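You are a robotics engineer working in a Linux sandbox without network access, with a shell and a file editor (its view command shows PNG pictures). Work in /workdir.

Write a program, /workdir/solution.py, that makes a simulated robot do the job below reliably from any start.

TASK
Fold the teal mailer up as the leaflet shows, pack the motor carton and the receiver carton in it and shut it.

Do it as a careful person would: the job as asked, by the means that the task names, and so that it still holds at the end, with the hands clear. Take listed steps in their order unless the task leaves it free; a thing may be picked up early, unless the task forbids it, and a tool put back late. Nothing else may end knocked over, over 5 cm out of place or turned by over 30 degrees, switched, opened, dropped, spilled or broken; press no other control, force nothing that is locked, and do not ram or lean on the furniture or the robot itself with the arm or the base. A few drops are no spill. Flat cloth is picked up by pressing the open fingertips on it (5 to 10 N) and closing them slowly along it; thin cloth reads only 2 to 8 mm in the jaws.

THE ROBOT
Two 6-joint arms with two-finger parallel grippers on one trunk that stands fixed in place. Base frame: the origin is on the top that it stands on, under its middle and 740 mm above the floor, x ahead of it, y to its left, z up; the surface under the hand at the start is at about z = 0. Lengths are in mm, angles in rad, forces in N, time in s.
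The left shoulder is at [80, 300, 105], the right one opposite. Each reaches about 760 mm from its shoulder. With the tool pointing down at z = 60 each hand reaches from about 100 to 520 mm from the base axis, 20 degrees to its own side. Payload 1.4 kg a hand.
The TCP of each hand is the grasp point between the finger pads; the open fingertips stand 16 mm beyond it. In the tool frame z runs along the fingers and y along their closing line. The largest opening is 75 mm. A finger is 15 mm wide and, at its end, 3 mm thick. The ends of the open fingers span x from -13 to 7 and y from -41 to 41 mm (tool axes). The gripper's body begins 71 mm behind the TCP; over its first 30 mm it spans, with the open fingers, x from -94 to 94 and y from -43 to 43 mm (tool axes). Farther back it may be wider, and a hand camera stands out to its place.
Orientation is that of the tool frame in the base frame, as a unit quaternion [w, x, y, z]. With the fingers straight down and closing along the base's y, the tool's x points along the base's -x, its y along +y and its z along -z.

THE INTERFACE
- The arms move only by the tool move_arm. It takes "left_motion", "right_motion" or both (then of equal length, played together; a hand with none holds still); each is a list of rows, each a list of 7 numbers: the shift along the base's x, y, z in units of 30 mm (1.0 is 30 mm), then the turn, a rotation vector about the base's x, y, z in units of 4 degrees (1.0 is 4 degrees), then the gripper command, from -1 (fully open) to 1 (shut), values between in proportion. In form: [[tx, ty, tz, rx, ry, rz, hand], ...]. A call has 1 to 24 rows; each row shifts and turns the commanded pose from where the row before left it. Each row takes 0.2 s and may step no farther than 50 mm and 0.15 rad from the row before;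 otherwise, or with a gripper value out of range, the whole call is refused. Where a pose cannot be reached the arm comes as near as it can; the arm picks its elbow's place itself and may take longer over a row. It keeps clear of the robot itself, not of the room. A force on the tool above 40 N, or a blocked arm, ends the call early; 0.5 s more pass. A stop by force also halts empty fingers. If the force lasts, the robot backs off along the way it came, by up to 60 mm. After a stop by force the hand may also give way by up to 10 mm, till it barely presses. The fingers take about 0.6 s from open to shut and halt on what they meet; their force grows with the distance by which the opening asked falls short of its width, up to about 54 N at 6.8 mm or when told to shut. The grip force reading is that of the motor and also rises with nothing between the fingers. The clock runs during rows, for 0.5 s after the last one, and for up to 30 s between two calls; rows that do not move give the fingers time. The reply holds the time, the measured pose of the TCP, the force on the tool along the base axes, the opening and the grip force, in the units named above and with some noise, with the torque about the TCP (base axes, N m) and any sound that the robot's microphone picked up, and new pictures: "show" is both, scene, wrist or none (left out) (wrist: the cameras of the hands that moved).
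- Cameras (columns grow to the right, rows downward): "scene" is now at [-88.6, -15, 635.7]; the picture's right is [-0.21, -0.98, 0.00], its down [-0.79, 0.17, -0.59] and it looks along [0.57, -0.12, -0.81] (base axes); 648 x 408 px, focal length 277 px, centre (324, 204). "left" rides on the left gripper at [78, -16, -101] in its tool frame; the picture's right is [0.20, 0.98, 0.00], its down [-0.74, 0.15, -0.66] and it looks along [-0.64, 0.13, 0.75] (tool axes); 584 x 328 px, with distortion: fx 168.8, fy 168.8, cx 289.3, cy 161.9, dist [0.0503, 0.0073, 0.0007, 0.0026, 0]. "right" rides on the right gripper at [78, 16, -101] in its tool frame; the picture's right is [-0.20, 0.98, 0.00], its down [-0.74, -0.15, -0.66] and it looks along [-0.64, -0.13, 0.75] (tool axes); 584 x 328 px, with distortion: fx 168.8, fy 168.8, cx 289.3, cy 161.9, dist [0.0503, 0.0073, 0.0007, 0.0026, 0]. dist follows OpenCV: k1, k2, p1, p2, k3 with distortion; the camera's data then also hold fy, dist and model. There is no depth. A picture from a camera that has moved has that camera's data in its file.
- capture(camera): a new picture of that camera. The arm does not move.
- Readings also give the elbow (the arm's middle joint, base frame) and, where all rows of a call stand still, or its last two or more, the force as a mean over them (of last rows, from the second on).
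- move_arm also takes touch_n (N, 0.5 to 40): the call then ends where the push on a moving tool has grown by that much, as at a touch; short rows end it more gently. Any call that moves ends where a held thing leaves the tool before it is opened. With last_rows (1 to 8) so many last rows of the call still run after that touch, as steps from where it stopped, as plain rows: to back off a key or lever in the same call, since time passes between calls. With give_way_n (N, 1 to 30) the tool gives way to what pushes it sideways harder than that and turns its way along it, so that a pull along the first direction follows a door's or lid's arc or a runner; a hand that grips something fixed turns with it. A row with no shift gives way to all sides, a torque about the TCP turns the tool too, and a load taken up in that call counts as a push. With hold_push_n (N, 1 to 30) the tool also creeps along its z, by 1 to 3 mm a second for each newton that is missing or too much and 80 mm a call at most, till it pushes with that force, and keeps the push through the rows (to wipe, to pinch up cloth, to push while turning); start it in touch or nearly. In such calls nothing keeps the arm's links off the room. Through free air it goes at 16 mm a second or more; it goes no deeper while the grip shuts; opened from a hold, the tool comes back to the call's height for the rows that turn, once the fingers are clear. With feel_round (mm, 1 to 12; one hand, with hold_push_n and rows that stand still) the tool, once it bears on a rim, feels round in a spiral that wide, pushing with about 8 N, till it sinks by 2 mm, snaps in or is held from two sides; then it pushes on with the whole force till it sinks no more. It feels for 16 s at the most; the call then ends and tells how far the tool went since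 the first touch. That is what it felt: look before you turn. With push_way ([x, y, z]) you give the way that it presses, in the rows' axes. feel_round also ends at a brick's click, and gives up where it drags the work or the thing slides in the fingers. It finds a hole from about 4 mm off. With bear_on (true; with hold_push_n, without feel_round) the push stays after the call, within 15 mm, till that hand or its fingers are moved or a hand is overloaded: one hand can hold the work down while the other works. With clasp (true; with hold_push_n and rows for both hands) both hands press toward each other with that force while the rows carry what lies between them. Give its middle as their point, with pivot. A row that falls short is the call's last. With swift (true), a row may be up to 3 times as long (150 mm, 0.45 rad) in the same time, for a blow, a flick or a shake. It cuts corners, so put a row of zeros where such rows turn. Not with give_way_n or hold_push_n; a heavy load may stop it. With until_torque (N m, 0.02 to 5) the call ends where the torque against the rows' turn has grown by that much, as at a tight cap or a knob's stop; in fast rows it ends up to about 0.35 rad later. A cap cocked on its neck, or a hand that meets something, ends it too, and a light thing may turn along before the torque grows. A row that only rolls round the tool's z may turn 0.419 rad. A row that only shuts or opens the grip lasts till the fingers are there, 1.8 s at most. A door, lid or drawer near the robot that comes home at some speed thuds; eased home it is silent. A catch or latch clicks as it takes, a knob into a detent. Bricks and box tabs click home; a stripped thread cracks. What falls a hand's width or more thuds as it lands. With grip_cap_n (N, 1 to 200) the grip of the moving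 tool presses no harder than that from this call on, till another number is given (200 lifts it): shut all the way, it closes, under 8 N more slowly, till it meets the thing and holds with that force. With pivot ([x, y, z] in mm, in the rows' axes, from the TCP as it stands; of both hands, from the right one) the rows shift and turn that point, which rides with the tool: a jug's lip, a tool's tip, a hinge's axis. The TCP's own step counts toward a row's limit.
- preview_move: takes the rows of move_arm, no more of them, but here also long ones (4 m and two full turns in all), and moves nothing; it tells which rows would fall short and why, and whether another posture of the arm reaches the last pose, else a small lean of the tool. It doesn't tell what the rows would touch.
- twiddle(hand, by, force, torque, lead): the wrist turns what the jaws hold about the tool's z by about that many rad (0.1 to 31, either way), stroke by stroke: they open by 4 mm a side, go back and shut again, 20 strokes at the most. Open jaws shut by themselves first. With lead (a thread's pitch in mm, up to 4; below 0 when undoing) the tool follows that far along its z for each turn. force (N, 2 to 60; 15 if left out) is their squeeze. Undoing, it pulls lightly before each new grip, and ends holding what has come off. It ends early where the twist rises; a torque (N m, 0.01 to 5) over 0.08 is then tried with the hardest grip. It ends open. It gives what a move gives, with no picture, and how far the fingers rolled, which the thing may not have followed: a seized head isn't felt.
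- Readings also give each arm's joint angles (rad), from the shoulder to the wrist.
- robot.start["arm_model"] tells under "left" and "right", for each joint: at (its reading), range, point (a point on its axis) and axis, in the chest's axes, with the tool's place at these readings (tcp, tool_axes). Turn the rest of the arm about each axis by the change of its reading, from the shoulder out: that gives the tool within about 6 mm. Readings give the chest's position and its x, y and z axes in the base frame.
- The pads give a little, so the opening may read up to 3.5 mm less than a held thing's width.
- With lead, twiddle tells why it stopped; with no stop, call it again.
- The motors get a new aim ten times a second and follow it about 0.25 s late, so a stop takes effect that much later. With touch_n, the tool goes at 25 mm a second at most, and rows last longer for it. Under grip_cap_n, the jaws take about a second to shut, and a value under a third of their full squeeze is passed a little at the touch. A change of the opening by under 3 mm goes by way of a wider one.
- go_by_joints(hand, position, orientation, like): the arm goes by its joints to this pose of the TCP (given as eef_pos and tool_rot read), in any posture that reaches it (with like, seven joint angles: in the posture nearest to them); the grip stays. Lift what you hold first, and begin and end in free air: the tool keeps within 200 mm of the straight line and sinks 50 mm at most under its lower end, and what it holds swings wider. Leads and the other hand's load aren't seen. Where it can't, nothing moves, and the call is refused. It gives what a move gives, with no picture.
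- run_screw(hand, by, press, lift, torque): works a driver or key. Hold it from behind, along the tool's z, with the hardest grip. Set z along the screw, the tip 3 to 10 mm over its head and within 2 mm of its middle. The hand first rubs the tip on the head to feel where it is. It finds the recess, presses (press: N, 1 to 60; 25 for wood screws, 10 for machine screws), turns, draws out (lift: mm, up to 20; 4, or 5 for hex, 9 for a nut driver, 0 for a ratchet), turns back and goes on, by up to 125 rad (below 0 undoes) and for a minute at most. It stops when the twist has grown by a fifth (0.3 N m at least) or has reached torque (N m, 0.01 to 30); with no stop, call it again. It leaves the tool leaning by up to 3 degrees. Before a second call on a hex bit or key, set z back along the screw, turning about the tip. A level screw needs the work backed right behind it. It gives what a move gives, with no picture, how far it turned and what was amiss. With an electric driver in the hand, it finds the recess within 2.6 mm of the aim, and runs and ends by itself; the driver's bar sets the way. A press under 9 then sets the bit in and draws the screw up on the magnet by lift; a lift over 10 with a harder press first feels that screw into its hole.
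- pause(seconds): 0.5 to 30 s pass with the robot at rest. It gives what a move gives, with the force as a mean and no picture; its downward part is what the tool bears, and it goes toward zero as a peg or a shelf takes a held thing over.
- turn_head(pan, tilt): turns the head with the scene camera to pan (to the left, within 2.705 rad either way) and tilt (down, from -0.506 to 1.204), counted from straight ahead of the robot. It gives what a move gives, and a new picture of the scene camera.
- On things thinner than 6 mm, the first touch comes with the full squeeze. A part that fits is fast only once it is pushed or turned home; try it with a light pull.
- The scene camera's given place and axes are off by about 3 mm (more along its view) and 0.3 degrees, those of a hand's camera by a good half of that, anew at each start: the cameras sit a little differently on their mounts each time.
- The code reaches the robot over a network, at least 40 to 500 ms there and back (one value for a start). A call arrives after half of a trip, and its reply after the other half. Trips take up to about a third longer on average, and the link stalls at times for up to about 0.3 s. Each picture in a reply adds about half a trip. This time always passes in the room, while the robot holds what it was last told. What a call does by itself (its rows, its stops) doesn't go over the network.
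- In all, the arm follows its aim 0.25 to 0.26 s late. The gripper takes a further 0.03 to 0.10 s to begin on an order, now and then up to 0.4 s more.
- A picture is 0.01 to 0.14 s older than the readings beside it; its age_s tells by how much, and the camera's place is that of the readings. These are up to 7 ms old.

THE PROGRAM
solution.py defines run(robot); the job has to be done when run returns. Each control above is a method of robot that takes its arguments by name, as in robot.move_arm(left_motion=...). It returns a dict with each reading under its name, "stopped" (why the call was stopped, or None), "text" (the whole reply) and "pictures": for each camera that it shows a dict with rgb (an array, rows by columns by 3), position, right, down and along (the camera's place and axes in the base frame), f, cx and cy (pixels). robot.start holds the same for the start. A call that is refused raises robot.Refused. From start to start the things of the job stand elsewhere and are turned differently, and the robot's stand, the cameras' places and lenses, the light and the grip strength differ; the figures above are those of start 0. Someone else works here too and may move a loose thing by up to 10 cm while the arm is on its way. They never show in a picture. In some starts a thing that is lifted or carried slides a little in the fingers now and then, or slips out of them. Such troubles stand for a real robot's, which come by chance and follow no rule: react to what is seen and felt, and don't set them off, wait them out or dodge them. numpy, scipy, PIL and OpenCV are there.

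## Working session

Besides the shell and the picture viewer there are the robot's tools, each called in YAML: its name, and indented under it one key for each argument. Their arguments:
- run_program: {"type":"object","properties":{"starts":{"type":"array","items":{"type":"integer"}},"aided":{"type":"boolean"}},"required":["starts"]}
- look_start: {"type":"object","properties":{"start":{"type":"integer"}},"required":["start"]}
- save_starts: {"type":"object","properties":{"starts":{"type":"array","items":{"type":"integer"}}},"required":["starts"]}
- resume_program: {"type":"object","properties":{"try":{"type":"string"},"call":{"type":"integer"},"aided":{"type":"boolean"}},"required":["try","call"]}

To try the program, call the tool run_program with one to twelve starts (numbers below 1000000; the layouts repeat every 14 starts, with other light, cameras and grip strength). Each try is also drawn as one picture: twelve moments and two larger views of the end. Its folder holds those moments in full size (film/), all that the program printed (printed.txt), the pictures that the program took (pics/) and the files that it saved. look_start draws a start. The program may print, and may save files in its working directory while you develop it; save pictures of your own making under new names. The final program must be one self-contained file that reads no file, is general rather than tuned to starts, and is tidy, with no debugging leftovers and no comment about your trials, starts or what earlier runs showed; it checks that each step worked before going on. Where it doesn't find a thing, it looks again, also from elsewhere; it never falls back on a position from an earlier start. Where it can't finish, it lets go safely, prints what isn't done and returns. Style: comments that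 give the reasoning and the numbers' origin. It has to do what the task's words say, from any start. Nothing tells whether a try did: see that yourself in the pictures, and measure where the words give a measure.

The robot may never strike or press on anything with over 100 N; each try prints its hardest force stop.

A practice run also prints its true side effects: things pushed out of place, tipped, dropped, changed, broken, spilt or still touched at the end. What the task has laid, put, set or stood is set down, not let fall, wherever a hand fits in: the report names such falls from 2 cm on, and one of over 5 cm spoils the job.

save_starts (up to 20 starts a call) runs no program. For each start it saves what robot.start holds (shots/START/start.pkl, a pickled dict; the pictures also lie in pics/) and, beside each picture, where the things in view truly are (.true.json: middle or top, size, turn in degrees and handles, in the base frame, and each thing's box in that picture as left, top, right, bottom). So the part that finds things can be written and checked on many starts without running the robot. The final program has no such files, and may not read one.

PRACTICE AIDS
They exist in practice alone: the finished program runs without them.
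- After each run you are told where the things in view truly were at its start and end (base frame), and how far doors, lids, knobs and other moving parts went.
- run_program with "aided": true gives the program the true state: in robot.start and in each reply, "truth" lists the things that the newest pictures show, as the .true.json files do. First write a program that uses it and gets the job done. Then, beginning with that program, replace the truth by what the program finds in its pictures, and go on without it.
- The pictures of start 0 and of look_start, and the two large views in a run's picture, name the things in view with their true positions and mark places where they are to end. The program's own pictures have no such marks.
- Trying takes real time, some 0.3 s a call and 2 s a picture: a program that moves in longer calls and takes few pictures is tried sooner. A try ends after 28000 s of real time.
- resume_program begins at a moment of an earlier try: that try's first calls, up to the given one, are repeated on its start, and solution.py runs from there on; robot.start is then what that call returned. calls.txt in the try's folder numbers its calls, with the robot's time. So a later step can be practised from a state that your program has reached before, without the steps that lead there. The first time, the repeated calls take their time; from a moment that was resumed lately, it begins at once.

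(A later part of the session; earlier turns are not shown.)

```bash
cd /workdir; sed -n 421,900p solution.py
```

```text
    return R


class Solid:
    """A thing with flat faces of one colour. Faces run anticlockwise as seen from outside."""

    def __init__(self, name, faces, corners):
        self.name, self.faces = name, faces
        samples = []        # a point every 5 mm along each edge
        for k, face in enumerate(faces):
            for i, j in zip(face, np.roll(face, -1)):
                count = max(1, int(np.linalg.norm(corners[i] - corners[j]) / 5))
                samples += [(k, i, j, (n + 0.5) / count) for n in range(count)]
        samples = np.array(samples)
        self.face, self.start, self.end = samples[:, :3].astype(int).T
        self.along = samples[:, 3:]

    def edge_points(self, corners, chosen):
        k = self.along[chosen]
        return corners[self.start[chosen]] * (1 - k) + corners[self.end[chosen]] * k


class Mailer(Solid):
    """Its state is x, y, yaw and each crease's angle."""

    def __init__(self):
        self.panels = {}
        for name, (parent, point, axis, half) in PANELS.items():
            self.panels[name] = (parent, point, axis, half + [(u, -v) for u, v in half[::-1]])
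        for side, s in SIGN.items():
            for name, (parent, point, axis, outline) in SIDE_PANELS.items():
                self.panels[f"{side} {name}"] = (f"{side} {parent}" if parent in SIDE_PANELS else parent,
                                                 (0, s * point[1]), (s, 0, 0), [(u, s * v) for u, v in outline[::s]])
        self.flat = {name: np.array([(u, v, z) for z in (CARD, 0) for u, v in panel[3]], float)
                     for name, panel in self.panels.items()}
        faces, first = [], 0
        for corners in self.flat.values():
            n = len(corners) // 2
            faces += [first + np.arange(n), first + n + np.arange(n)[::-1]]
            first += 2 * n
        super().__init__("mailer", faces, np.vstack(list(self.flat.values())))

    def corners(self, state):
        placed = {"base": (turn_deg(UP, state["yaw"]), np.array([state["x"], state["y"], 0]))}
        for name, (parent, point, axis, _) in self.panels.items():
            if parent:
                (R, t), point = placed[parent], np.array([*point, CARD / 2])
                turned = R @ turn_deg(axis, state[name])
                placed[name] = (turned, t + (R - turned) @ point)
        return np.vstack([self.flat[name] @ R.T + t for name, (R, t) in placed.items()])


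class Carton(Solid):
    """Its state is x, y, yaw (of its long side) and z (of its underside)."""

    def __init__(self, name, size):
        self.size = np.array(size, float)
        self.local = np.array([(x, y, z) for z in (1, 0) for x, y in ((.5, .5), (-.5, .5), (-.5, -.5), (.5, -.5))])
        faces = [[0, 1, 2, 3]] + [[i, i + 4, (i + 1) % 4 + 4, (i + 1) % 4] for i in range(4)]
        super().__init__(name, [np.array(face) for face in faces], self.local * size)

    def corners(self, state):
        return (self.local * self.size) @ turn_deg(UP, state["yaw"]).T + [state["x"], state["y"], state["z"]]


def tint(name, rgb):
    """How strongly each pixel has a thing's colour: as a difference of channels, which mixes
    evenly across an edge, and as a share of the brightness, which holds in shadow. The share is
    scaled so that 1 lies about midway between the thing and the bench."""
    r, g, b = np.moveaxis(rgb, -1, 0)
    if name == "mailer":        # teal; neither the blue carton nor anything grass green
        strength = g - r - 1.5 * np.maximum(0, b - 1.1 * g) - 2 * np.maximum(0, 0.7 * g - b)
        return strength, strength / (g + r + 8) / 0.11
    if name == "receiver":      # blue
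        return b - g, (b - g) / (b + g + 8) / 0.07
    strength = np.minimum(r - g, 1.6 * (g - b))      # orange; not the red tray
    return strength, strength / (r + g + 8) / 0.14


# --------------------------------------------------------------------------- the robot's shape

def line(a, b, count=2):
    return np.linspace(a, b, count)


def body(arm, q, width):
    """The parts of an arm as measured in pictures: name -> (points, radius round them)."""
    p, R, points, axes = arm.chain(q)
    tool = lambda local: p + np.asarray(local, float) @ R.T
    side = np.sign(points[0][1])
    parts = {
        "column": (line(points[0] * [1, 1, 0] + [0, 0, 25], points[1] + [0, 0, 25], 4), 48),
        "upper arm": (line(points[1], points[2], 8), 35),
        "elbow": (points[2] + line(-20 * axes[2], 20 * axes[2]) + [0, 0, 20], 58),
        "forearm": (line(points[2] + [0, 0, 45], points[3], 8), 33),
        "wrist": (np.array([points[3] - 30 * axes[3], points[3] + 30 * axes[3],
                            points[4] + 45 * unit(points[4] - points[5])]), 38),
        "neck": (tool(line([-44, 0, -95], [-44, 0, -190], 4)), 31),
        "rail": (tool([(x, y, -74) for x in (-84, -40, 4) for y in (-36, 0, 36)]), 11),
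        "stalk": (tool(line([-20, 0, -119], [85, -16 * side, -114], 5)), 8),
        "camera": (tool([[87, -17 * side, -111]]), 23),
    }
    for s in (1, -1):
        y = s * width / 2
        parts["finger", s] = (tool([(0, y, 12), (3, y + 8 * s, -62), (-84, y + 8 * s, -62), (-82, y + 8 * s, -46)]), 6)
    return parts


# The head's post rises from a round foot at the origin and leans back.
POST = {"foot": (np.array([[0.0, 0, 20]]), 50), "post": (line([0, 0, 60], [-80, 0, 420], 12), 27)}


# --------------------------------------------------------------------------- seeing

class View:
    """A picture redrawn for an ideal camera in the same place. A plan is redrawn as looking
    straight down, 2 mm to the pixel on the bench, with x upward."""

    def __init__(self, name, picture, hands, plan=False):
        self.name, self.centre, self.plan = name, np.array(picture["position"], float), plan or name == "scene"
        self.axes = orthonormal(np.column_stack([picture["right"], picture["down"], picture["along"]]))
        K = np.array([[picture["f"], 0, picture["cx"] - 0.5],
                      [0, picture.get("fy", picture["f"]), picture["cy"] - 0.5], [0, 0, 1]])
        if self.plan:
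            self.redraw = self.axes.T @ np.array([[0, -1, 0], [-1, 0, 0], [0, 0, -1.0]])
            # From x = 600 back to -80, short of the leaflet's teal drawings, and y = 500 to -580.
            self.f, self.size, self.middle = self.centre[2] / 2, (540, 340), ([500, 600] - self.centre[1::-1]) / 2
        else:
            self.redraw, self.f, self.size, self.middle = np.eye(3), K[0, 0], picture["rgb"].shape[1::-1], K[:2, 2]
        ideal = np.array([[self.f, 0, self.middle[0]], [0, self.f, self.middle[1]], [0, 0, 1]])
        maps = cv2.initUndistortRectifyMap(K, np.array(picture.get("dist", np.zeros(5)), float),
                                           self.redraw.T, ideal, self.size, cv2.CV_32FC1)
        self.rgb = cv2.GaussianBlur(cv2.remap(picture["rgb"].astype(np.float32), *maps, cv2.INTER_LINEAR), (0, 0), 0.6)
        rays = np.dstack([*np.meshgrid(*map(np.arange, self.size)) - self.middle[:, None, None], np.full(self.size[::-1], self.f)])
        ahead = (rays @ self.redraw[2] > 0).astype(np.uint8)
        self.inside = cv2.erode(cv2.remap(np.ones(picture["rgb"].shape[:2], np.uint8), *maps, cv2.INTER_NEAREST) & ahead,
                                np.ones((5, 5), np.uint8))
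        self.rgb *= ahead[..., None]
        self.joints = {h: (hands.model[h], hands.fine_joints(h), hands.width(h)) for h in HANDS}

    def aim(self, state):
        """The camera's true place and axes for the arm's and the mount's errors in the state."""
        error = np.array([state[self.name, k] for k in range(6)])
        centre, axes = self.centre + self.axes @ error[:3], self.axes @ turn(np.radians(error[3:])) @ self.redraw
        if self.name == "scene":
            return centre, axes
        model, q, _ = self.joints[self.name]
        play = np.radians([state.get((self, k), 0) for k in range(6)])
        (p, R), (true_p, true_R) = model.pose(q), model.corrected(arm_errors(state, self.name)).pose(q + play)
        return true_p + true_R @ R.T @ (centre - p), true_R @ R.T @ axes

    def pixels(self, seen):
        return self.middle + self.f * seen[:, :2] / np.maximum(seen[:, 2:], 1e-3)

    def prepare(self, solid, state, margin=5):
        """Finds the pixels of the solid's colour, and those where the robot or the mailer may hide it."""
        self.pose = centre, axes = self.aim(state)
        self.strength, self.share = tint(solid.name, self.rgb)
        self.free = self.inside & (solid.name == "mailer" or tint("mailer", self.rgb)[1] < 1)
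        beyond = np.inf if self.plan else np.linalg.norm([state["x"], state["y"], 0] - centre) + 130
        # Each part of the robot is masked by the hull of the circles that its spheres show as.
        ring = np.array([(cosd(a), sind(a)) for a in range(0, 360, 30)])
        parts = list(POST.values())
        for h, (model, q, width) in self.joints.items():
            parts += [part for name, part in body(model.corrected(arm_errors(state, h)), q, width).items()
                      if h != self.name or name not in ("camera", "stalk")]
        for points, radius in parts:
            seen = (points - centre) @ axes
            seen = seen[(seen[:, 2] > 10) & (np.linalg.norm(seen, axis=1) < beyond + radius)]
            if len(seen):
                first = np.cross(seen, [0.01, 1, 0.0])
                across = [v / np.linalg.norm(v, axis=1)[:, None] for v in (first, np.cross(seen, first))]
                rim = (seen[:, None] + (radius + margin) * ring @ np.stack(across, 1)).reshape(-1, 3)
                outline = np.clip(self.pixels(rim[rim[:, 2] > 5]), -3000, 3000).astype(np.int32)
                cv2.fillConvexPoly(self.free, cv2.convexHull(outline), 0)
        # What has the colour is not the robot, whatever the model says. Print and slots are filled in.
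        self.coloured = ((self.share > 1) & (self.strength > 3)).astype(np.uint8)
        cv2.drawContours(self.coloured, cv2.findContours(self.coloured, cv2.RETR_EXTERNAL, cv2.CHAIN_APPROX_SIMPLE)[0], -1, 1, -1)
        self.vote = cv2.resize(np.where(self.coloured, 1, -1.0 * self.free).astype(np.float32), None, fx=0.5, fy=0.5,
                               interpolation=cv2.INTER_AREA)
        distance = centre[2] if self.plan else np.linalg.norm([state["x"], state["y"], 30] - centre)
        self.pixel_area = (2 * distance / self.f) ** 2

    def outline(self, solid, corners, pose, scale=1.0):
        """The solid's silhouette, and which faces look at the camera."""
        seen = (corners - pose[0]) @ pose[1]
        picture = np.zeros((int(self.size[1] * scale), int(self.size[0] * scale)), np.uint8)
        first = np.array([face[:3] for face in solid.faces])
        a, b, c = seen[first.T]
        facing = (np.cross(b - a, c - b) * a).sum(1) < 0
        for face, front in zip(solid.faces, facing):
            if front:
                polygon = seen[face]
                if polygon[:, 2].min() < 15:
                    polygon = cut_off(polygon, 15)
                if len(polygon):
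                    cv2.fillPoly(picture, [(((self.pixels(polygon) + 0.5) * scale - 0.5) * 16).astype(np.int32)], 1, shift=4)
        return picture, facing

    def agreement(self, solid, corners):
        """Area (mm2) of the silhouette that has the solid's colour, less that which has not. A rim
        of two pixels is let off, since cut edges are brown and a panel may be seen edge on."""
        silhouette, kernel = self.outline(solid, corners, self.pose, 0.5)[0], np.ones((3, 3), np.uint8)
        return self.pixel_area * (cv2.mean(self.vote, silhouette)[0] * cv2.countNonZero(silhouette)
                                  - self.vote[(silhouette > cv2.erode(silhouette, kernel)) & (self.vote < 0)].sum())

    def edges(self, solid, corners, pose, reach):
        """Looks across the silhouette, up to `reach` pixels, for where the colour ends. Gives the
        edge samples that found it, the pixels found, and the normals."""
        silhouette, facing = self.outline(solid, corners, pose)
        chosen = np.flatnonzero(facing[solid.face])
        seen = (solid.edge_points(corners, chosen) - pose[0]) @ pose[1]
        run = (corners[solid.end[chosen]] - corners[solid.start[chosen]]) @ pose[1]
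        at = self.pixels(seen)
        run = self.pixels(seen + run / np.linalg.norm(run, axis=1)[:, None]) - at
        normal = np.c_[-run[:, 1], run[:, 0]] / (np.linalg.norm(run, axis=1)[:, None] + 1e-9)
        pick = lambda image, p: map_coordinates(image, [p[..., 1], p[..., 0]], order=1, output=float)
        keep = ((seen[:, 2] > 25) & (pick(silhouette, at + 2 * normal) < 0.3) & (pick(silhouette, at + 4 * normal) < 0.3)
                & (pick(silhouette, at - 2 * normal) > 0.7))
        chosen, at, normal = chosen[keep], at[keep], normal[keep]
        steps = np.arange(-reach - 3, reach + 3.1, 0.5)
        across = at[:, None] + normal[:, None] * steps[:, None]
        strength, share, free = (pick(image, across) for image in (self.strength, self.share, self.free))
        # An edge has the colour 2 pixels inside it, and 2.5 outside neither the colour nor the robot.
        k = np.arange(6, len(steps) - 6)
        fall = strength[:, :-4] - strength[:, 4:]
        good = (share[:, k - 4] > 1.2) & (share[:, k + 5] < 0.8) & (free[:, k + 5] > 0.9) & (strength[:, k - 4] > 5)
        merit = np.where(good, fall[:, k - 2] / np.maximum(strength[:, k - 4], 5) * np.exp(-0.5 * (steps[k] / reach) ** 2), 0)
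        rows = np.flatnonzero(merit.max(1, initial=0) > 0.2)
        best = k[merit[rows].argmax(1)] if len(rows) else rows
        # The middle of the fall in colour, to a fraction of a pixel.
        near = best[:, None] + np.arange(-3, 4)
        weight = np.maximum(fall[rows[:, None], near - 2], 0) ** 3
        found = (weight * steps[near]).sum(1) / weight.sum(1)
        return chosen[rows], at[rows] + normal[rows] * found[:, None], normal[rows]


def cut_off(polygon, depth):
    """The part of a polygon that lies at least so far in front of the camera."""
    kept = []
    for a, b in zip(polygon, np.roll(polygon, -1, 0)):
        if a[2] >= depth:
            kept.append(a)
        if (a[2] >= depth) != (b[2] >= depth):
            kept.append(a + (b - a) * (depth - a[2]) / (b[2] - a[2]))
    return np.array(kept)


PLAY = 0.15     # degrees by which a joint's offset differs from one posture to another


def arm_errors(state, hand):
    return np.array([state[hand, "arm", k] for k in range(11)])


def scan(views, solid, state, choices):
    """The state with the one of the changes that agrees best with the pictures, and by how much
    (mm2) that beats the first of them."""
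    merit = []
    for change in choices:
        corners = solid.corners({**state, **change})
        merit.append(sum(view.agreement(solid, corners) for view in views))
    return {**state, **choices[int(np.argmax(merit))]}, max(merit) - merit[0]


def search(view, solid, state, turns, reach):
    """Slides the silhouette over a plan's votes (4 mm each), up to `reach` mm, at each of the turns."""
    pad, best = int(reach / 4), (-np.inf, state)
    vote = np.pad(view.vote, pad)
    for angle in turns:
        turned = {**state, "yaw": wrap(state["yaw"] + angle)}
        silhouette = view.outline(solid, solid.corners(turned), view.pose, 0.5)[0].astype(np.float32)
        _, merit, _, (column, row) = cv2.minMaxLoc(cv2.matchTemplate(vote, silhouette, cv2.TM_CCORR))
        if merit > best[0]:
            best = merit, {**turned, "x": state["x"] - 4 * (row - pad), "y": state["y"] - 4 * (column - pad)}
    return best[1]


def polish(views, solid, state, doubt, reaches, prior=None):
    """Fits the entries of the state that `doubt` names (with their standard deviations about the
    prior) to the edges in the pictures. Gives the state and, for each view, the number of edge
    samples that fit."""
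    play = {(view, k): PLAY for view in views if view.name in HANDS for k in range(6)}
    names, sd = [*doubt, *play], np.array([*doubt.values(), *play.values()], float)
    centre = np.array([(prior or state).get(name, 0) for name in names])
    x = (np.array([state.get(name, 0) for name in names]) - centre) / sd
    at = lambda x: {**state, **dict(zip(names, centre + x * sd))}
    for reach in reaches:
        now = at(x)
        corners, poses = solid.corners(now), [view.aim(now) for view in views]
        found = [view.edges(solid, corners, pose, reach) for view, pose in zip(views, poses)]

        def misses(i, corners, pose):
            chosen, pixels, normals = found[i]
            seen = (solid.edge_points(corners, chosen) - pose[0]) @ pose[1]
            return ((views[i].pixels(seen) - pixels) * normals).sum(1)

        def slope(name, nudged):
            camera = name[0] if isinstance(name, tuple) else None
            moved = corners if camera else solid.corners(nudged)
            return np.concatenate([misses(i, moved, view.aim(nudged) if camera else poses[i]) - parts[i]
                                   if camera in (None, view, view.name) else 0 * parts[i] for i, view in enumerate(views)])

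        parts = [misses(i, corners, pose) for i, pose in enumerate(poses)]
        miss = np.concatenate(parts)
        J = np.array([slope(name, {**now, name: now[name] + 0.01 * s}) / 0.01 for name, s in zip(names, sd)]).T
        # Neighbouring samples err alike, so each counts as if it were good to 1.5 pixels only.
        step, scale = np.zeros(len(x)), max(0.7, reach / 4)
        for _ in range(6):
            weight = 1 / (1 + ((miss + J @ step) / scale) ** 2) / max(1.5, scale) ** 2
            normal = J.T @ (J * weight[:, None]) + np.eye(len(x))
            step = np.linalg.solve(normal, -J.T @ (weight * miss) - x)
        x = x + step
    fits = np.split(np.abs(miss + J @ step) < 1.5, np.cumsum([len(f[0]) for f in found])[:-1])
    fitted = {name: value for name, value in at(x).items() if name not in play}
    return fitted, [int(f.sum()) for f in fits]


# The cartons' sizes: length, width, height.
CARTONS = {"motor": Carton("motor", (62, 44, 20)), "receiver": Carton("receiver", (70, 46, 17))}
# How far the cameras' mounts (mm, degrees) and the arms (see Arm.corrected) may be off: standard
# deviations after the robot's description, with most of the hand's error put down to the wrist.
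ERRORS = {("scene", k): sd for k, sd in enumerate([3, 3, 7, 0.3, 0.3, 0.3])}
ERRORS.update({(h, k): sd for h in HANDS for k, sd in enumerate([1.7, 1.7, 2, 0.17, 0.17, 0.17])})
ERRORS.update({(h, "arm", k): sd for h in HANDS for k, sd in enumerate([0.6, 0.5, 0.8, 2.5, 2.5, 3, 2, 4, 2, 0.4, 1])})
# The angles that each kind of crease can rest at, in the order of how much of the blank it turns.
TRAVEL = {"back": (-12, 100), "lid": (-10, 10), "outer": (-3, 110), "front": (-5, 95), "tuck": (-20, 80),
          "wing": (-20, 105), "top": (-5, 100), "inner": (-5, 100), "ear": (-45, 120)}


class Eyes:
    """Keeps track of the mailer and finds the cartons."""

    def __init__(self, hands):
        self.hands, self.mailer = hands, Mailer()
        self.state = dict.fromkeys(["x", "y", "yaw", *self.mailer.panels, *ERRORS], 0.0)
        self.travel = {name: span for kind, span in TRAVEL.items() for name in self.mailer.panels if name.endswith(kind)}
        self.locked = set()     # creases that can no longer turn

    def __getitem__(self, name):
        return self.state[name]

    def place(self):
        return np.array([self["x"], self["y"], wrap(self["yaw"])])

    def capture(self, camera, plan=False):
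        reply = self.hands.take(self.hands.robot.capture(camera=camera))
        return View(camera, reply["pictures"][camera], self.hands, plan)

    def find_blank(self):
        """Looks for the flat blank all over the bench. Gives the view, or None."""
        view, state = self.capture("scene"), {**self.state, "x": 220, "y": -40}
        view.prepare(self.mailer, state, margin=12)
        state = search(view, self.mailer, state, range(0, 360, 6), 240)
        state, fits = polish([view], self.mailer, state, dict(x=50, y=50, yaw=20), (8, 5, 3, 3))
        if fits[0] < 90:        # 450 mm of outline, about a third of the whole
            return None
        self.state = state
        return view

    def calibrate(self, views):
        """Fits all errors to pictures of the flat blank. Tells whether both arms' pictures fit."""
        for view in views:
            view.prepare(self.mailer, self.state)
        prior = {**self.state, **dict.fromkeys(ERRORS, 0.0)}
        state, fits = polish(views, self.mailer, self.state, {"x": 15, "y": 15, "yaw": 1.5, **ERRORS},
                             (30, 20, 14, 10, 6, 4, 3, 3), prior)
        # Six postures with 200 mm of outline each are enough to tell an arm's offsets apart.
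        if min(sum(n > 40 for n, view in zip(fits, views) if view.name == h) for h in HANDS) < 6:
            return False
        self.state = state
        for h in HANDS:
            self.hands.correct(h, arm_errors(state, h))
        return True

    def look(self, *hands):
        """Brings the mailer's state up to date from the scene camera and these hands' cameras."""
        self.follow([self.capture(camera) for camera in ("scene", *hands)])

    def follow(self, views):
        """Searches first as far as someone may have moved the mailer, then finely. An angle keeps
        its value unless another one explains clearly more (200 mm2 a picture) of what is seen."""
        state, mailer = self.state, self.mailer
        creases = {name: span for name, span in self.travel.items() if name not in self.locked}
        for view in views:
            view.prepare(mailer, state)
        for turns, reach in ((range(-32, 33, 4), 130), (range(-4, 5, 2), 16)):
            state = search(views[0], mailer, state, turns, reach)
            state = polish(views[:1], mailer, state, dict(x=5, y=5, yaw=3), (4, 3))[0]
            for name, span in creases.items():
                changed, gain = scan(views, mailer, state, [{}] + [{name: a} for a in range(*span, 5)])
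                if gain > 200 * len(views):
                    state = changed
        state, fits = polish(views, mailer, state, {"x": 5, "y": 5, "yaw": 3, **dict.fromkeys(creases, 4)}, (6, 4, 3, 3))
        if sum(fits) < 35:
            raise Setback("the mailer is not in sight")
        self.state = {**state, **{name: np.clip(state[name], *span) for name, span in creases.items()}}

    def find_carton(self, name, camera):
        """The carton's state from a new picture, or None."""
        carton, view = CARTONS[name], self.capture(camera, plan=True)
        state = {**self.state, "z": 0}
        view.prepare(carton, state)
        # The floor's wood has the motor carton's colour; rows that show much of it are off the bench.
        floor = np.flatnonzero(view.coloured.sum(1) > 90)
        view.coloured[:floor.max(initial=-3) + 3] = 0
        _, _, stats, middles = cv2.connectedComponentsWithStats(view.coloured)
        centre, axes = view.pose
        # A carton's top covers some 750 pixels of the plan; about half of it has to be in sight.
        best = 0.45 * carton.size[0] * carton.size[1], None
        for area, middle in zip(stats[:, cv2.CC_STAT_AREA], middles):
            if 150 < area < 2000:
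                ray = axes @ np.r_[(middle - view.middle) / view.f, 1]
                x, y, _ = centre + ray * (carton.size[2] / 2 - centre[2]) / ray[2]
                found = search(view, carton, {**state, "x": x, "y": y}, range(0, 180, 12), 20)
                found, fits = polish([view], carton, found, dict(x=10, y=10, yaw=15), (3, 2, 2))
                merit = view.agreement(carton, carton.corners(found))
                if merit > best[0] and fits[0] >= 18:
                    best = merit, found
        return best[1]

    def check_carton(self, name, state, h):
        """The carton's state as the hand's camera sees it, or None if it is not about there."""
        carton, view = CARTONS[name], self.capture(h)
        view.prepare(carton, state)
        found, fits = polish([view], carton, state, dict(x=8, y=8, yaw=8), (14, 8, 4, 3))
        return found if fits[0] >= 16 and view.agreement(carton, carton.corners(found)) > 500 else None

    def packed(self, name):
        """How far a carton in the tray lies to the left of the middle. None unless a fifth of its
        top or more is seen through the tray's opening."""
        carton, view, tray = CARTONS[name], self.capture("scene"), Frame(self.place(), "left")
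        view.prepare(carton, self.state)
        (centre, axes), pixels = view.pose, np.argwhere(view.coloured)[:, ::-1]
        rays = np.c_[(pixels - view.middle) / view.f, np.ones(len(pixels))] @ axes.T
        at = lambda z: (centre + rays * (z - centre[2]) / rays[:, 2:] - tray.origin) @ tray.axes[:, :2]
        top = at(CARD + carton.size[2])[(np.abs(at(61)) < (47, 75)).all(1)]
        return np.percentile(top[:, 1], (2, 98)).mean() if len(top) > 150 else None


# --------------------------------------------------------------------------- getting about

# Places of the mailer are (x, y, yaw). At HOME the lid points away from the robot.
HOME = (235, -20, 0)
WALL = 430              # y of the room's wall beside the left arm, at its nearest
# Postures, as (tip, (cam, roll, pitch)) in a Frame. Those for the calibration pictures are like
# those of the work and differ enough to tell the joints' offsets apart.
PARKED = ((-20, 235, 110), (150, 20, 10))
SURVEY = [((260, 80, 50), (120, 50, 10)), ((190, 90, 50), (180, 60, -10)), ((270, 80, 80), (160, 60, 40)),
          ((300, 210, 140), (110, -30, 50)), ((230, 170, 80), (80, -30, 50)), ((230, 140, 50), (90, 40, 30)),
          ((235, 90, 80), (70, -10, 20)), ((230, 210, 110), (120, -10, -10)), ((255, 100, 50), (160, 0, 30)),
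          ((255, 110, 50), (230, 20, 0))]
# Fingertip places, mirrored for the right hand, from which a lost thing is looked for.
LOOKOUTS = [(215, 240), (215, 360), (390, 315), (330, 155)]


class Worker:
    """What all parts of the job share."""

    def __init__(self, robot):
        self.hands = Hands(robot)
        self.eyes = Eyes(self.hands)
        self.calibrated = False
        self.holding = None     # (hand, frame, angle) while a hand holds the front wall
        self.rolled = set()     # sides whose inner wall is no longer flat

    def until(self, what, done, attempt, tries=3):
        """Makes attempts, each told its number, until `done` says so."""
        for n in range(tries + 1):
            try:
                if done():
                    return
                if n < tries:
                    attempt(n)
            except Setback as trouble:
                print(f"{what}: {trouble}")
                self.withdraw()
                if self.calibrated:
                    self.look_round()
        raise GiveUp(what)
```

```bash
cd /workdir; sed -n 901,1320p solution.py
```

```text
    def withdraw(self):
        for h in HANDS:
            self.back_out(h)

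    def back_out(self, h):
        """Lets go of whatever the hand holds, a carton after lowering it, and takes it out of the way."""
        H = self.hands
        if np.linalg.norm(H.tip(h) - self.parked(h).tip) < 15 and H.width(h) < 5:
            return
        # Each move is tried even if the one before has been stopped: open, back out along the
        # fingers, rise over the walls, go to the hand's own side, park.
        moves = []
        if H.width(h) > max(35, H.goal[h].width + 3):
            moves += [lambda: self.lower(h, H.goal[h].tip * [1, 1, 0] + 6 * UP)]
        moves += [lambda: H.go({h: Way(width=min(OPEN, H.width(h) + 14), force=(0, 0, 0))}, rest=2),
                  lambda: H.go({h: Way(H.goal[h].tip - 50 * H.goal[h].R[:, 2] + [5, 0, 0])}, step=15),
                  lambda: H.go({h: Way(np.maximum(H.goal[h].tip, [190, -999, 90]))}, step=15),
                  lambda: H.go({h: Way(H.goal[h].tip + [0, SIGN[h] * max(0, 170 - SIGN[h] * H.goal[h].tip[1]), 0])}, step=20),
                  lambda: H.go({h: self.route(h, self.parked(h))}, step=25)]
        for move in moves:
            try:
                move()
            except Setback as trouble:
                print(f"withdrawing the {h} hand: {trouble}")

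    def lower(self, h, tip):
        """Goes down toward a place until what is held bears on something, which shows as the hand
        staying 6 mm behind. Tells whether it got there."""
        H = self.hands
        while H.goal[h].tip[2] > tip[2] + 0.1 and H.tip(h)[2] < H.goal[h].tip[2] + 6:
            H.go({h: Way(np.r_[tip[:2], max(tip[2], H.goal[h].tip[2] - 14)])}, step=7)
        H.go({h: Way(force=(0, 0, -3))}, rest=1)
        return H.tip(h)[2] < tip[2] + 6

    def frame(self, h, spin=0):
        return Frame(self.eyes.place() + [0, 0, spin], h)

    def look(self, expected=(), hands=HANDS):
        """Looks at the mailer. What the pictures cannot tell is taken to be as expected. A hand
        that holds the mailer is too near and too bent by its load to see it well."""
        self.eyes.state.update(expected)
        self.eyes.look(*[h for h in hands if not self.holding or h != self.holding[0]])

    def look_round(self):
        """Looks for the mailer, from other postures if need be."""
        for n in range(len(LOOKOUTS)):
            try:
                return self.look()
            except Setback:
                self.look_out(n)
        raise GiveUp("finding the mailer")

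    def look_out(self, n):
        """Takes the arms to one of several postures that hide and show different parts of the bench."""
        H, (x, y) = self.hands, LOOKOUTS[n % len(LOOKOUTS)]
        H.go({h: self.route(h, Frame((0, -25, 0), h).way((x, y, 125), (180, 10, 0), 0)) for h in HANDS}, rest=1)

    def parked(self, h):
        return Frame(HOME, h).way(*PARKED, 0)

    def park(self, *hands):
        self.hands.go({h: self.parked(h) for h in hands or HANDS}, rest=1)
        for h in sorted(self.hands.adrift.intersection(hands or HANDS)):
            self.hands.anchor(h)

    def room(self, h, ways):
        """The least gap (mm) that the arm leaves to the post, its own column and the room's wall on
        these way points. A degree short of a joint's limit counts as 4 mm."""
        arm, q = self.hands.arm[h], self.hands.joints(h)
        post, least = np.vstack([points for points, _ in POST.values()]), np.inf
        for way in ways:
            q, miss = arm.solve(way.tip - TIP * way.R[:, 2], way.R, q)
            parts = body(arm, q, way.width)
            gaps = [4 * np.degrees(min((q - arm.limits[:, 0]).min(), (arm.limits[:, 1] - q).min())) - 10 * miss]
            for name, (points, radius) in parts.items():
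                gaps += [WALL - points[:, 1].max() - radius, cdist(points, post).min() - radius - POST["post"][1]]
                if name not in ("column", "upper arm", "elbow", "forearm"):
                    gaps += [cdist(points, parts[own][0]).min() - radius - parts[own][1] for own in ("column", "upper arm")]
            least = min(least, *gaps)
        return least

    def route(self, h, way):
        """The straight way to a pose or else the narrowest swing on which the hand's camera passes
        the arm's foot. A wide swing goes beyond the bench's edge."""
        H, tried = self.hands, []
        enough = min(20, self.room(h, [H.goal[h]]))
        for ways in [H.line_to(h, way)] + [H.arc_to(h, way, wide) for wide in (0, 205, 225, 245)]:
            tried.append((self.room(h, ways), len(tried), ways))
            if tried[-1][0] >= enough:
                break
        return max(tried)[2]

    def calibrate(self, attempt):
        """The joint readings are off by degrees. Both hands look at the flat blank from several
        postures, and all errors are fitted to those pictures and the scene's together."""
        H, eyes, views = self.hands, self.eyes, []
        if not eyes.find_blank():
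            self.look_out(attempt + 2)
            if not eyes.find_blank():
                raise Setback("the mailer is not in sight")
        before = eyes.place()
        for place, pose in SURVEY:
            H.go({h: Frame((0, 0, 0), h).way(place, pose, 0) for h in HANDS}, rest=1, show="wrist")
            views += [View(h, H.reading["pictures"][h], H) for h in HANDS]
        self.park()
        views.append(eyes.find_blank())
        if not views[-1] or np.abs(wrap(eyes.place() - before)).max() > 2.5:
            raise Setback("the mailer has moved")
        self.calibrated = eyes.calibrate(views)

    def wake(self):
        H = self.hands
        H.go({h: self.route(h, self.parked(h)) for h in HANDS})
        H.take(H.robot.turn_head(pan=0, tilt=1.2))      # as far down as it goes: the whole bench is in view
        self.until("calibrating the arms", lambda: self.calibrated, self.calibrate)


# --------------------------------------------------------------------------- the cartons

# Where each hand keeps a carton out of the way of the folding, with the bearing of its camera.
SHELF = {"left": ((250, 288), 230), "right": ((240, -385), 95)}
# In the tray a carton lies lengthwise from front to back, this far from the middle, which leaves a
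# finger's room on either side. The hand leans back so that its wide side clears the upright lid.
BERTH = {"motor": -28, "receiver": 28}
PACKING_PITCH = 32


class Packer(Worker):
    def find(self, name):
        """Looks for a carton; if it is hidden, again with the arms elsewhere and with a hand's camera."""
        for n in range(len(LOOKOUTS) + 1):
            if n:
                self.look_out(n - 1)
            for camera in ("scene", "left" if name == "receiver" else "right") if n else ("scene",):
                carton = self.eyes.find_carton(name, camera)
                if carton:
                    return carton
        raise Setback(f"the {name} carton is not in sight")

    def on_carton(self, place, cam, pitch, height, width):
        """The fingertips 6 mm above the middle of a carton's underside."""
        return Way([place[0], place[1], height + 6], attitude(cam, 0, pitch), width)

    def roomiest(self, h, place, cams, pitches, width):
        """Of these ways to come down on a place, the one with the most room: room, cam, pitch."""
        options = []
        for cam in cams:
            for pitch in pitches:
                above, low = (self.on_carton(place, cam, pitch, z, width) for z in (60, 0))
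                room = self.room(h, self.hands.arc_to(h, above, 245) + [low])
                options.append((min(room, 50) - 0.05 * abs(pitch - 10), cam, pitch))
        return max(options)

    def slide_out(self, h, name, carton):
        """Where the open hand has no room, the shut fingertips press on the carton and slide it
        toward the open bench."""
        H, start = self.hands, np.array([carton["x"], carton["y"]])
        way = unit([240, 170 * SIGN[h]] - start)
        _, cam, pitch = self.roomiest(h, start, range(0, 360, 20), (-40, -25, -10, 0), 0)
        top = CARTONS[name].size[2]
        at = lambda d, z, force=(0, 0, 0): Way([*(start + d * way), top + z], attitude(cam, 0, pitch), 0, force)
        H.go({h: self.route(h, at(0, 45))})
        H.go({h: [at(0, 8), at(0, 0, (0, 0, -5))]}, step=10, rest=1)
        H.go({h: [at(5, 0, (*(2 * way), -5)), at(120, 0, (*(2 * way), -5)), at(120, 0), at(120, 50)]}, step=10)

    def pick(self, h, name, carton, cam, pitch):
        """Grips a carton across its short side and lifts it just off the bench."""
        H, place = self.hands, (carton["x"], carton["y"])
        H.go({h: self.route(h, self.on_carton(place, cam, pitch, 50, OPEN))}, rest=1)
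        seen = self.eyes.check_carton(name, carton, h)
        if not seen:
            raise Setback(f"the {name} carton has moved")
        place, cam = (seen["x"], seen["y"]), cam + wrap(seen["yaw"] - carton["yaw"])
        H.go({h: [self.on_carton(place, cam, pitch, z, OPEN) for z in (28, 0)]}, step=14, rest=1)
        if H.tip(h)[2] > 13:
            raise Setback(f"a finger has come down on the {name} carton")
        H.go({h: Way(width=CARTONS[name].size[1] - 7)}, rest=3)      # 7 mm short gives the full squeeze
        H.go({h: Way(H.goal[h].tip + 14 * UP)}, step=10)
        self.check_grip(h, name)

    def check_grip(self, h, name):
        """The pads give by about a millimetre; a carton that is askew or gone reads very differently."""
        if abs(self.hands.width(h) - CARTONS[name].size[1] + 1) > 3.5:
            raise Setback(f"the {name} carton is not in the grip")

    def set_down(self, h, name, way):
        """Lowers the carton until it bears on what is under it, lets go and rises."""
        H = self.hands
        if not self.lower(h, way.tip):
            raise Setback(f"the {name} carton has come down on something")
        for gap in (2.5, 6):        # in two steps, or a finger would kick the other carton away
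            H.go({h: Way(width=CARTONS[name].size[1] + gap, force=(0, 0, 0))}, rest=1)
        H.go({h: [Way(way.tip + 25 * UP), Way(way.tip + 65 * UP - 30 * way.R[:, 2])]}, step=20)

    def shelve(self, h, name, carton):
        """Moves a carton to where it is out of the way and easy to take."""
        H, place = self.hands, (carton["x"], carton["y"])
        room, cam, pitch = self.roomiest(h, place, carton["yaw"] + np.array([0, 180]), (0, 10, 20), OPEN)
        if room < 20 or np.hypot(*place) < 230 and place[0] < 140:
            self.slide_out(h, name, carton)
        else:
            self.pick(h, name, carton, cam, pitch)
            H.go({h: self.route(h, self.on_carton(*SHELF[h], pitch, 14, H.goal[h].width))}, step=22)
            self.check_grip(h, name)
            self.set_down(h, name, self.on_carton(*SHELF[h], pitch, 0, None))
        H.go({h: self.route(h, self.parked(h))})

    def clear_bench(self):
        """The turning blank and the low hands need the bench from y = -300 to 230."""
        for name in CARTONS:
            carton = {}

            def aside():
                carton.update(self.find(name))
                return carton["y"] > 268 and carton["x"] > 180 or carton["y"] < -345

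            self.until(f"moving the {name} carton aside", aside, lambda n: self.shelve(self.nearer(carton), name, carton), 5)
        self.hands.go({h: self.route(h, self.parked(h)) for h in HANDS})

    def nearer(self, carton):
        return "left" if carton["y"] > self.eyes["y"] else "right"

    def over_tray(self, h, u, v, z, pitch=PACKING_PITCH):
        """The hand with a carton's underside at a place in the mailer's frame, v counted to the left."""
        twist = SIGN[h] * np.interp(abs(v), [100, 135], [0, 18])        # keeps the wide side off the lid's wing
        return self.on_carton(self.frame("left").point((u, v, 0)), self.eyes["yaw"] + 180 + twist, pitch, z, self.hands.goal[h].width)

    def leave_tray(self, h):
        self.hands.go({h: self.over_tray(h, -45, 100 * SIGN[h], 90, 15)})
        self.park()
        self.look()

    def pack(self, name):
        """Packs a carton that lies on its shelf. One that does not is first put there."""
        H, carton = self.hands, self.find(name)
        h = self.nearer(carton)
        (shelf, cam), side = SHELF[h], SIGN[h]
        askew = wrap(2 * (carton["yaw"] - cam)) / 2
        if abs(askew) > 20 or np.hypot(carton["x"] - shelf[0], carton["y"] - shelf[1]) > 45:
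            return self.shelve(h, name, carton)
        self.pick(h, name, carton, cam + askew, PACKING_PITCH)
        at = lambda u, v, z: self.over_tray(h, u, v, z)
        # The carton travels low and rises only beside the tray, whose walls are 64 mm high.
        H.go({h: H.line_to(h, at(-18, 138 * side, 14))}, step=22, rest=1)
        self.check_grip(h, name)
        self.look(hands=())
        H.go({h: [at(-14, 128 * side, 72), at(-10, 60 * side, 72), at(-4, BERTH[name], 72)]}, step=22, rest=1)
        self.check_grip(h, name)
        self.set_down(h, name, at(2, BERTH[name], CARD))
        self.leave_tray(h)

    def draw_in(self, name, v):
        """The fingers straddle the side wall. The inner one, which is 5 mm thick at the height of
        a carton's top, goes down along the wall and pushes the carton back to its berth."""
        h = "left" if v > 0 else "right"
        H, f, goal = self.hands, self.frame(h), abs(BERTH[name]) + CARTONS[name].size[1] / 2 + 5
        at = lambda u, v, z: f.way((u, v, z), (180, 0, PACKING_PITCH), 48, finger=(0, -1, 0))
        H.go({h: [self.over_tray(h, -45, 100 * SIGN[h], 90, 15), at(-12, 64, 76)]}, step=25)
        H.go({h: [at(0, 68, 50), at(2, 74, 34), at(2, 74, 14)]}, step=8, rest=1)
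        H.go({h: at(2, goal, 14)}, step=3, rest=1)
        H.go({h: [at(2, goal + 5, 14), at(-12, goal + 5, 76)]}, step=12)
        self.leave_tray(h)

    def pack_all(self):
        """Letting go of the second carton pushes the first one outward. The wings come down 68 mm
        from the middle, so a carton 37 mm off it has 8 mm left for its turn and for sliding."""
        packed = self.eyes.packed
        for name in CARTONS:
            self.until(f"packing the {name} carton", lambda: packed(name) is not None, lambda n: self.pack(name), 6)
        for name in CARTONS:
            with contextlib.suppress(GiveUp):       # the lid may shut all the same, and that is checked
                self.until("making room for the wings", lambda: abs(packed(name) or 0) < 37,
                           lambda n: self.draw_in(name, packed(name) or BERTH[name]), 2)


# --------------------------------------------------------------------------- folding

# A crease springs back to about 0.6 of the angle that it was bent to, so each is bent far past the
# angle at which it is to stay. That takes 100 to 200 N mm, from which the forces below follow with
# their levers. The mailer's places keep its base on a bench that ends at x = 300, and are turned so
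# that the working hand stays within its joints' limits.
QUARTER = (245, -40, 90)        # the front wall points at the right hand
STATION = {"left": (256, -44, -16), "right": (254, -18, 12)}      # for work on that side
WING_STATION = {"left": (248, -35, 8), "right": (245, -18, -10)}
LID_STATION = (241, -11, 0)
# At the side walls the hand works just ahead of the middle, leaning so that its wide side clears the lid.
SIDE_U, SIDE_PITCH = -3, 30


def arc(r, angle, off=0):
    """Distance from the base's middle and height of a point r along the front or back wall, raised
    by the angle, and `off` to its outside."""
    return fold((49 + r, 0, CARD / 2 - off), back=angle)[[0, 2]]


def leaning(cam, toward, angle):
    """Tool axes for a hand whose top leans by the angle toward a bearing."""
    return turn_deg([-sind(toward), cosd(toward), 0], angle) @ attitude(cam)


def side_on(tilt):
    """Tool axes for a hand that comes at the flat lid from the side, with a finger on either face,
    and points toward the hinge by the tilt."""
    z, x = np.array([-sind(tilt), -cosd(tilt), 0]), np.array([-cosd(tilt), sind(tilt), 0])
    return np.column_stack([x, np.cross(z, x), z])


def moved(way, shift):
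    return Way(way.tip + shift, way.R, way.width, (0, 0, 0))


class Folder(Packer):
    def is_at(self, place, distance=15, angle=8):
        off = self.eyes.place() - place
        return np.hypot(*off[:2]) < distance and abs(wrap(off[2])) < angle

    def press(self, h, f, spot, pose, force, height=70):
        """Holds the card down on the bench with the shut fingertips."""
        at = lambda z, force=0: f.way((*spot, z), pose, 0, (0, 0, -force))
        self.hands.go({h: [at(height), at(14)]}, step=25)
        self.hands.go({h: [at(4), at(4, force)]}, step=6, rest=1)

    def release(self, h, height=70):
        self.hands.go({h: [Way(force=(0, 0, 0)), Way(self.hands.goal[h].tip * [1, 1, 0] + height * UP)]}, step=20)

    def stroke(self, goal):
        """Both hands press on the flat blank, 184 mm apart, and turn and shift it toward the goal.
        It follows about four fifths of their turn."""
        H, f, off = self.hands, self.frame("left"), goal - self.eyes.place()
        shift, wanted = np.r_[off[:2], 0] / max(1, abs(wrap(off[2])) / 45), np.clip(wrap(off[2]) / 0.8, -70, 70)

        def spot(h, k):
            bearing = 90 * SIGN[h] + spin * (k - 0.5)
            return f.point((10, 0, 0)) + k * shift + [ahead + 92 * cosd(bearing), 92 * sind(bearing), 0]

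        def at(h, k, z, force=0, pull=0):
            way = Frame(spot(h, k), h).way((0, 0, z), (cam[h], 16, 0), 0, (0, 0, -force))
            way.force += pull * unit(spot(h, k + 0.01) - spot(h, k) + [1e-9, 0, 0])
            return way

        def on_card(h):
            u, v, _ = f.local(spot(h, 0))
            return abs(u) < 98 and abs(v) < 108 or 0 < u < 240 and abs(v) < 60

        # Near the post and the arms' columns the hands press further forward and turn it less.
        options = []
        for spin in (wanted, wanted / 2, 0):
            for ahead in (0, 25, 50, 75):
                rooms = {h: [] for h in HANDS}
                for bearing in (180, 160, 200):
                    cam = dict.fromkeys(HANDS, bearing)
                    for h in HANDS:
                        rooms[h].append((min(45, self.room(h, [at(h, k, 4) for k in (0, 1)])), -abs(bearing - 180), bearing))
                if all(map(on_card, HANDS)):
                    options.append((min(max(rooms[h])[0] for h in HANDS) + 0.2 * abs(spin) - 0.02 * ahead,
                                    spin, ahead, [max(rooms[h])[2] for h in HANDS]))
        _, spin, ahead, bearings = max(options)
        cam = dict(zip(HANDS, bearings))
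        H.go({h: [moved(at(h, 0, 45), [35, 0, 0]), at(h, 0, 25)] for h in HANDS})
        H.go({h: [at(h, 0, 8), at(h, 0, 4, 7)] for h in HANDS}, step=12, rest=1)
        H.go({h: [at(h, k, 4, 7, 3.5) for k in np.linspace(0, 1, 7)[1:]] for h in HANDS}, step=6, rest=1)
        H.go({h: [at(h, 1, 4), at(h, 1, 30)] for h in HANDS}, step=15, rest=1)
        self.look({"yaw": self.eyes["yaw"] + 0.8 * spin}, ())

    def flick(self):
        """No finger gets under a panel that lies flat. A fingertip pushes on the front wall's cut
        edge with 14 N, so that it does not slip, and lifts it with the 3 N that the crease takes."""
        H, f, edge = self.hands, self.frame("right", -90), 109.5
        at = lambda v, z, force=(0, 0, 0): f.way((20, v + 1, z), (180, 0, 0), 0, force)

        def lifted(a):
            lift = 3.1 * min(1, a / 18)
            return at(*arc(60.5, a, 1.5), (0, -14 * cosd(a) - lift * sind(a), -14 * sind(a) + lift * cosd(a)))

        H.go({"right": [at(edge + 14, 60), at(edge + 12, 8)]}, step=25)
        H.go({"right": [at(edge + 10, 0, (0, 0, -4)), at(edge, 0, (0, -2, -4)), at(edge, 0, (0, -14, -4))]}, step=4, rest=1)
        H.go({"right": [lifted(a) for a in np.linspace(0, 34, 7)]}, step=3)
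        H.go({"right": [lifted(20), at(*arc(60.5, 17, 1.5), (0, -3, 0)), at(edge + 15, 25)]}, step=10)
        H.go({"right": f.way((22, 135, 30), (180, 55, 0), 0)}, step=20, rest=1)
        self.look(hands=["right"])

    def front_wall(self, attempt):
        """The left hand holds the base down; the right one gets under the wall and lays it over."""
        H = self.hands
        self.until("turning the blank", lambda: self.is_at(QUARTER), lambda n: self.stroke(QUARTER), 8)
        self.park()
        self.look()
        self.press("left", self.frame("left", -90), (0, 20), (180, 25, 0), 27)
        for _ in range(3):
            if self.eyes["front"] <= 6 and self.is_at(QUARTER, 25, 12):
                self.flick()
        if self.eyes["front"] <= 6:
            raise Setback("the front wall's edge has not come up")
        f = self.frame("right", -90)

        def at(a, off=3, force=0):
            v, z = arc(48, a, off)
            return f.way((22, v, max(z, 3.5)), (180, np.interp(a, [30, 100, 160], [55, 45, 25]), 0), 0,
                         force * np.array([0, -sind(a), cosd(a)]))

        low = lambda v, z, force: f.way((22, v, z), (180, 55, 0), 0, force)
        H.go({"right": [low(125, 25, (0, 0, 0)), low(120, 3.5, (0, 0, -1))]}, step=12, rest=1)
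        H.go({"right": low(97, 3.5, (0, -3, -1))}, step=5, rest=1)
        H.go({"right": [at(a, force=3) for a in np.linspace(10, 120, 15)]}, step=10, rest=1)
        H.go({"right": [at(a, force=4.5) for a in np.linspace(125, 165, 8)]}, step=5, rest=2)
        H.go({"right": [at(a) for a in np.linspace(165, 60, 8)] + [moved(at(60, 20), 50 * UP)]}, step=20)
        self.release("left")
        self.park()
        self.look({"front": 83})

    def swing(self, attempt):
        """Takes the blank by its upright front wall and turns it to HOME."""
        H, start, (u, z) = self.hands, self.eyes.place(), arc(35, self.eyes["front"])
        at = lambda place, up, width: Frame(place, "left").way((-u if width else -49, 25, z + up), (90, 0, 10), width)
        off = np.r_[(HOME - start)[:2], wrap(HOME[2] - start[2])]
        H.go({"left": [at(start, 60, 40), at(start, 0, 40)]}, step=20)
        H.go({"left": at(start, 0, 0)}, step=3, rest=3)
        H.go({"left": [at(start + k * off, 0, 0) for k in np.linspace(0, 1, 8)]}, step=15, rest=1)
        H.go({"left": Way(width=40)}, rest=3)
```

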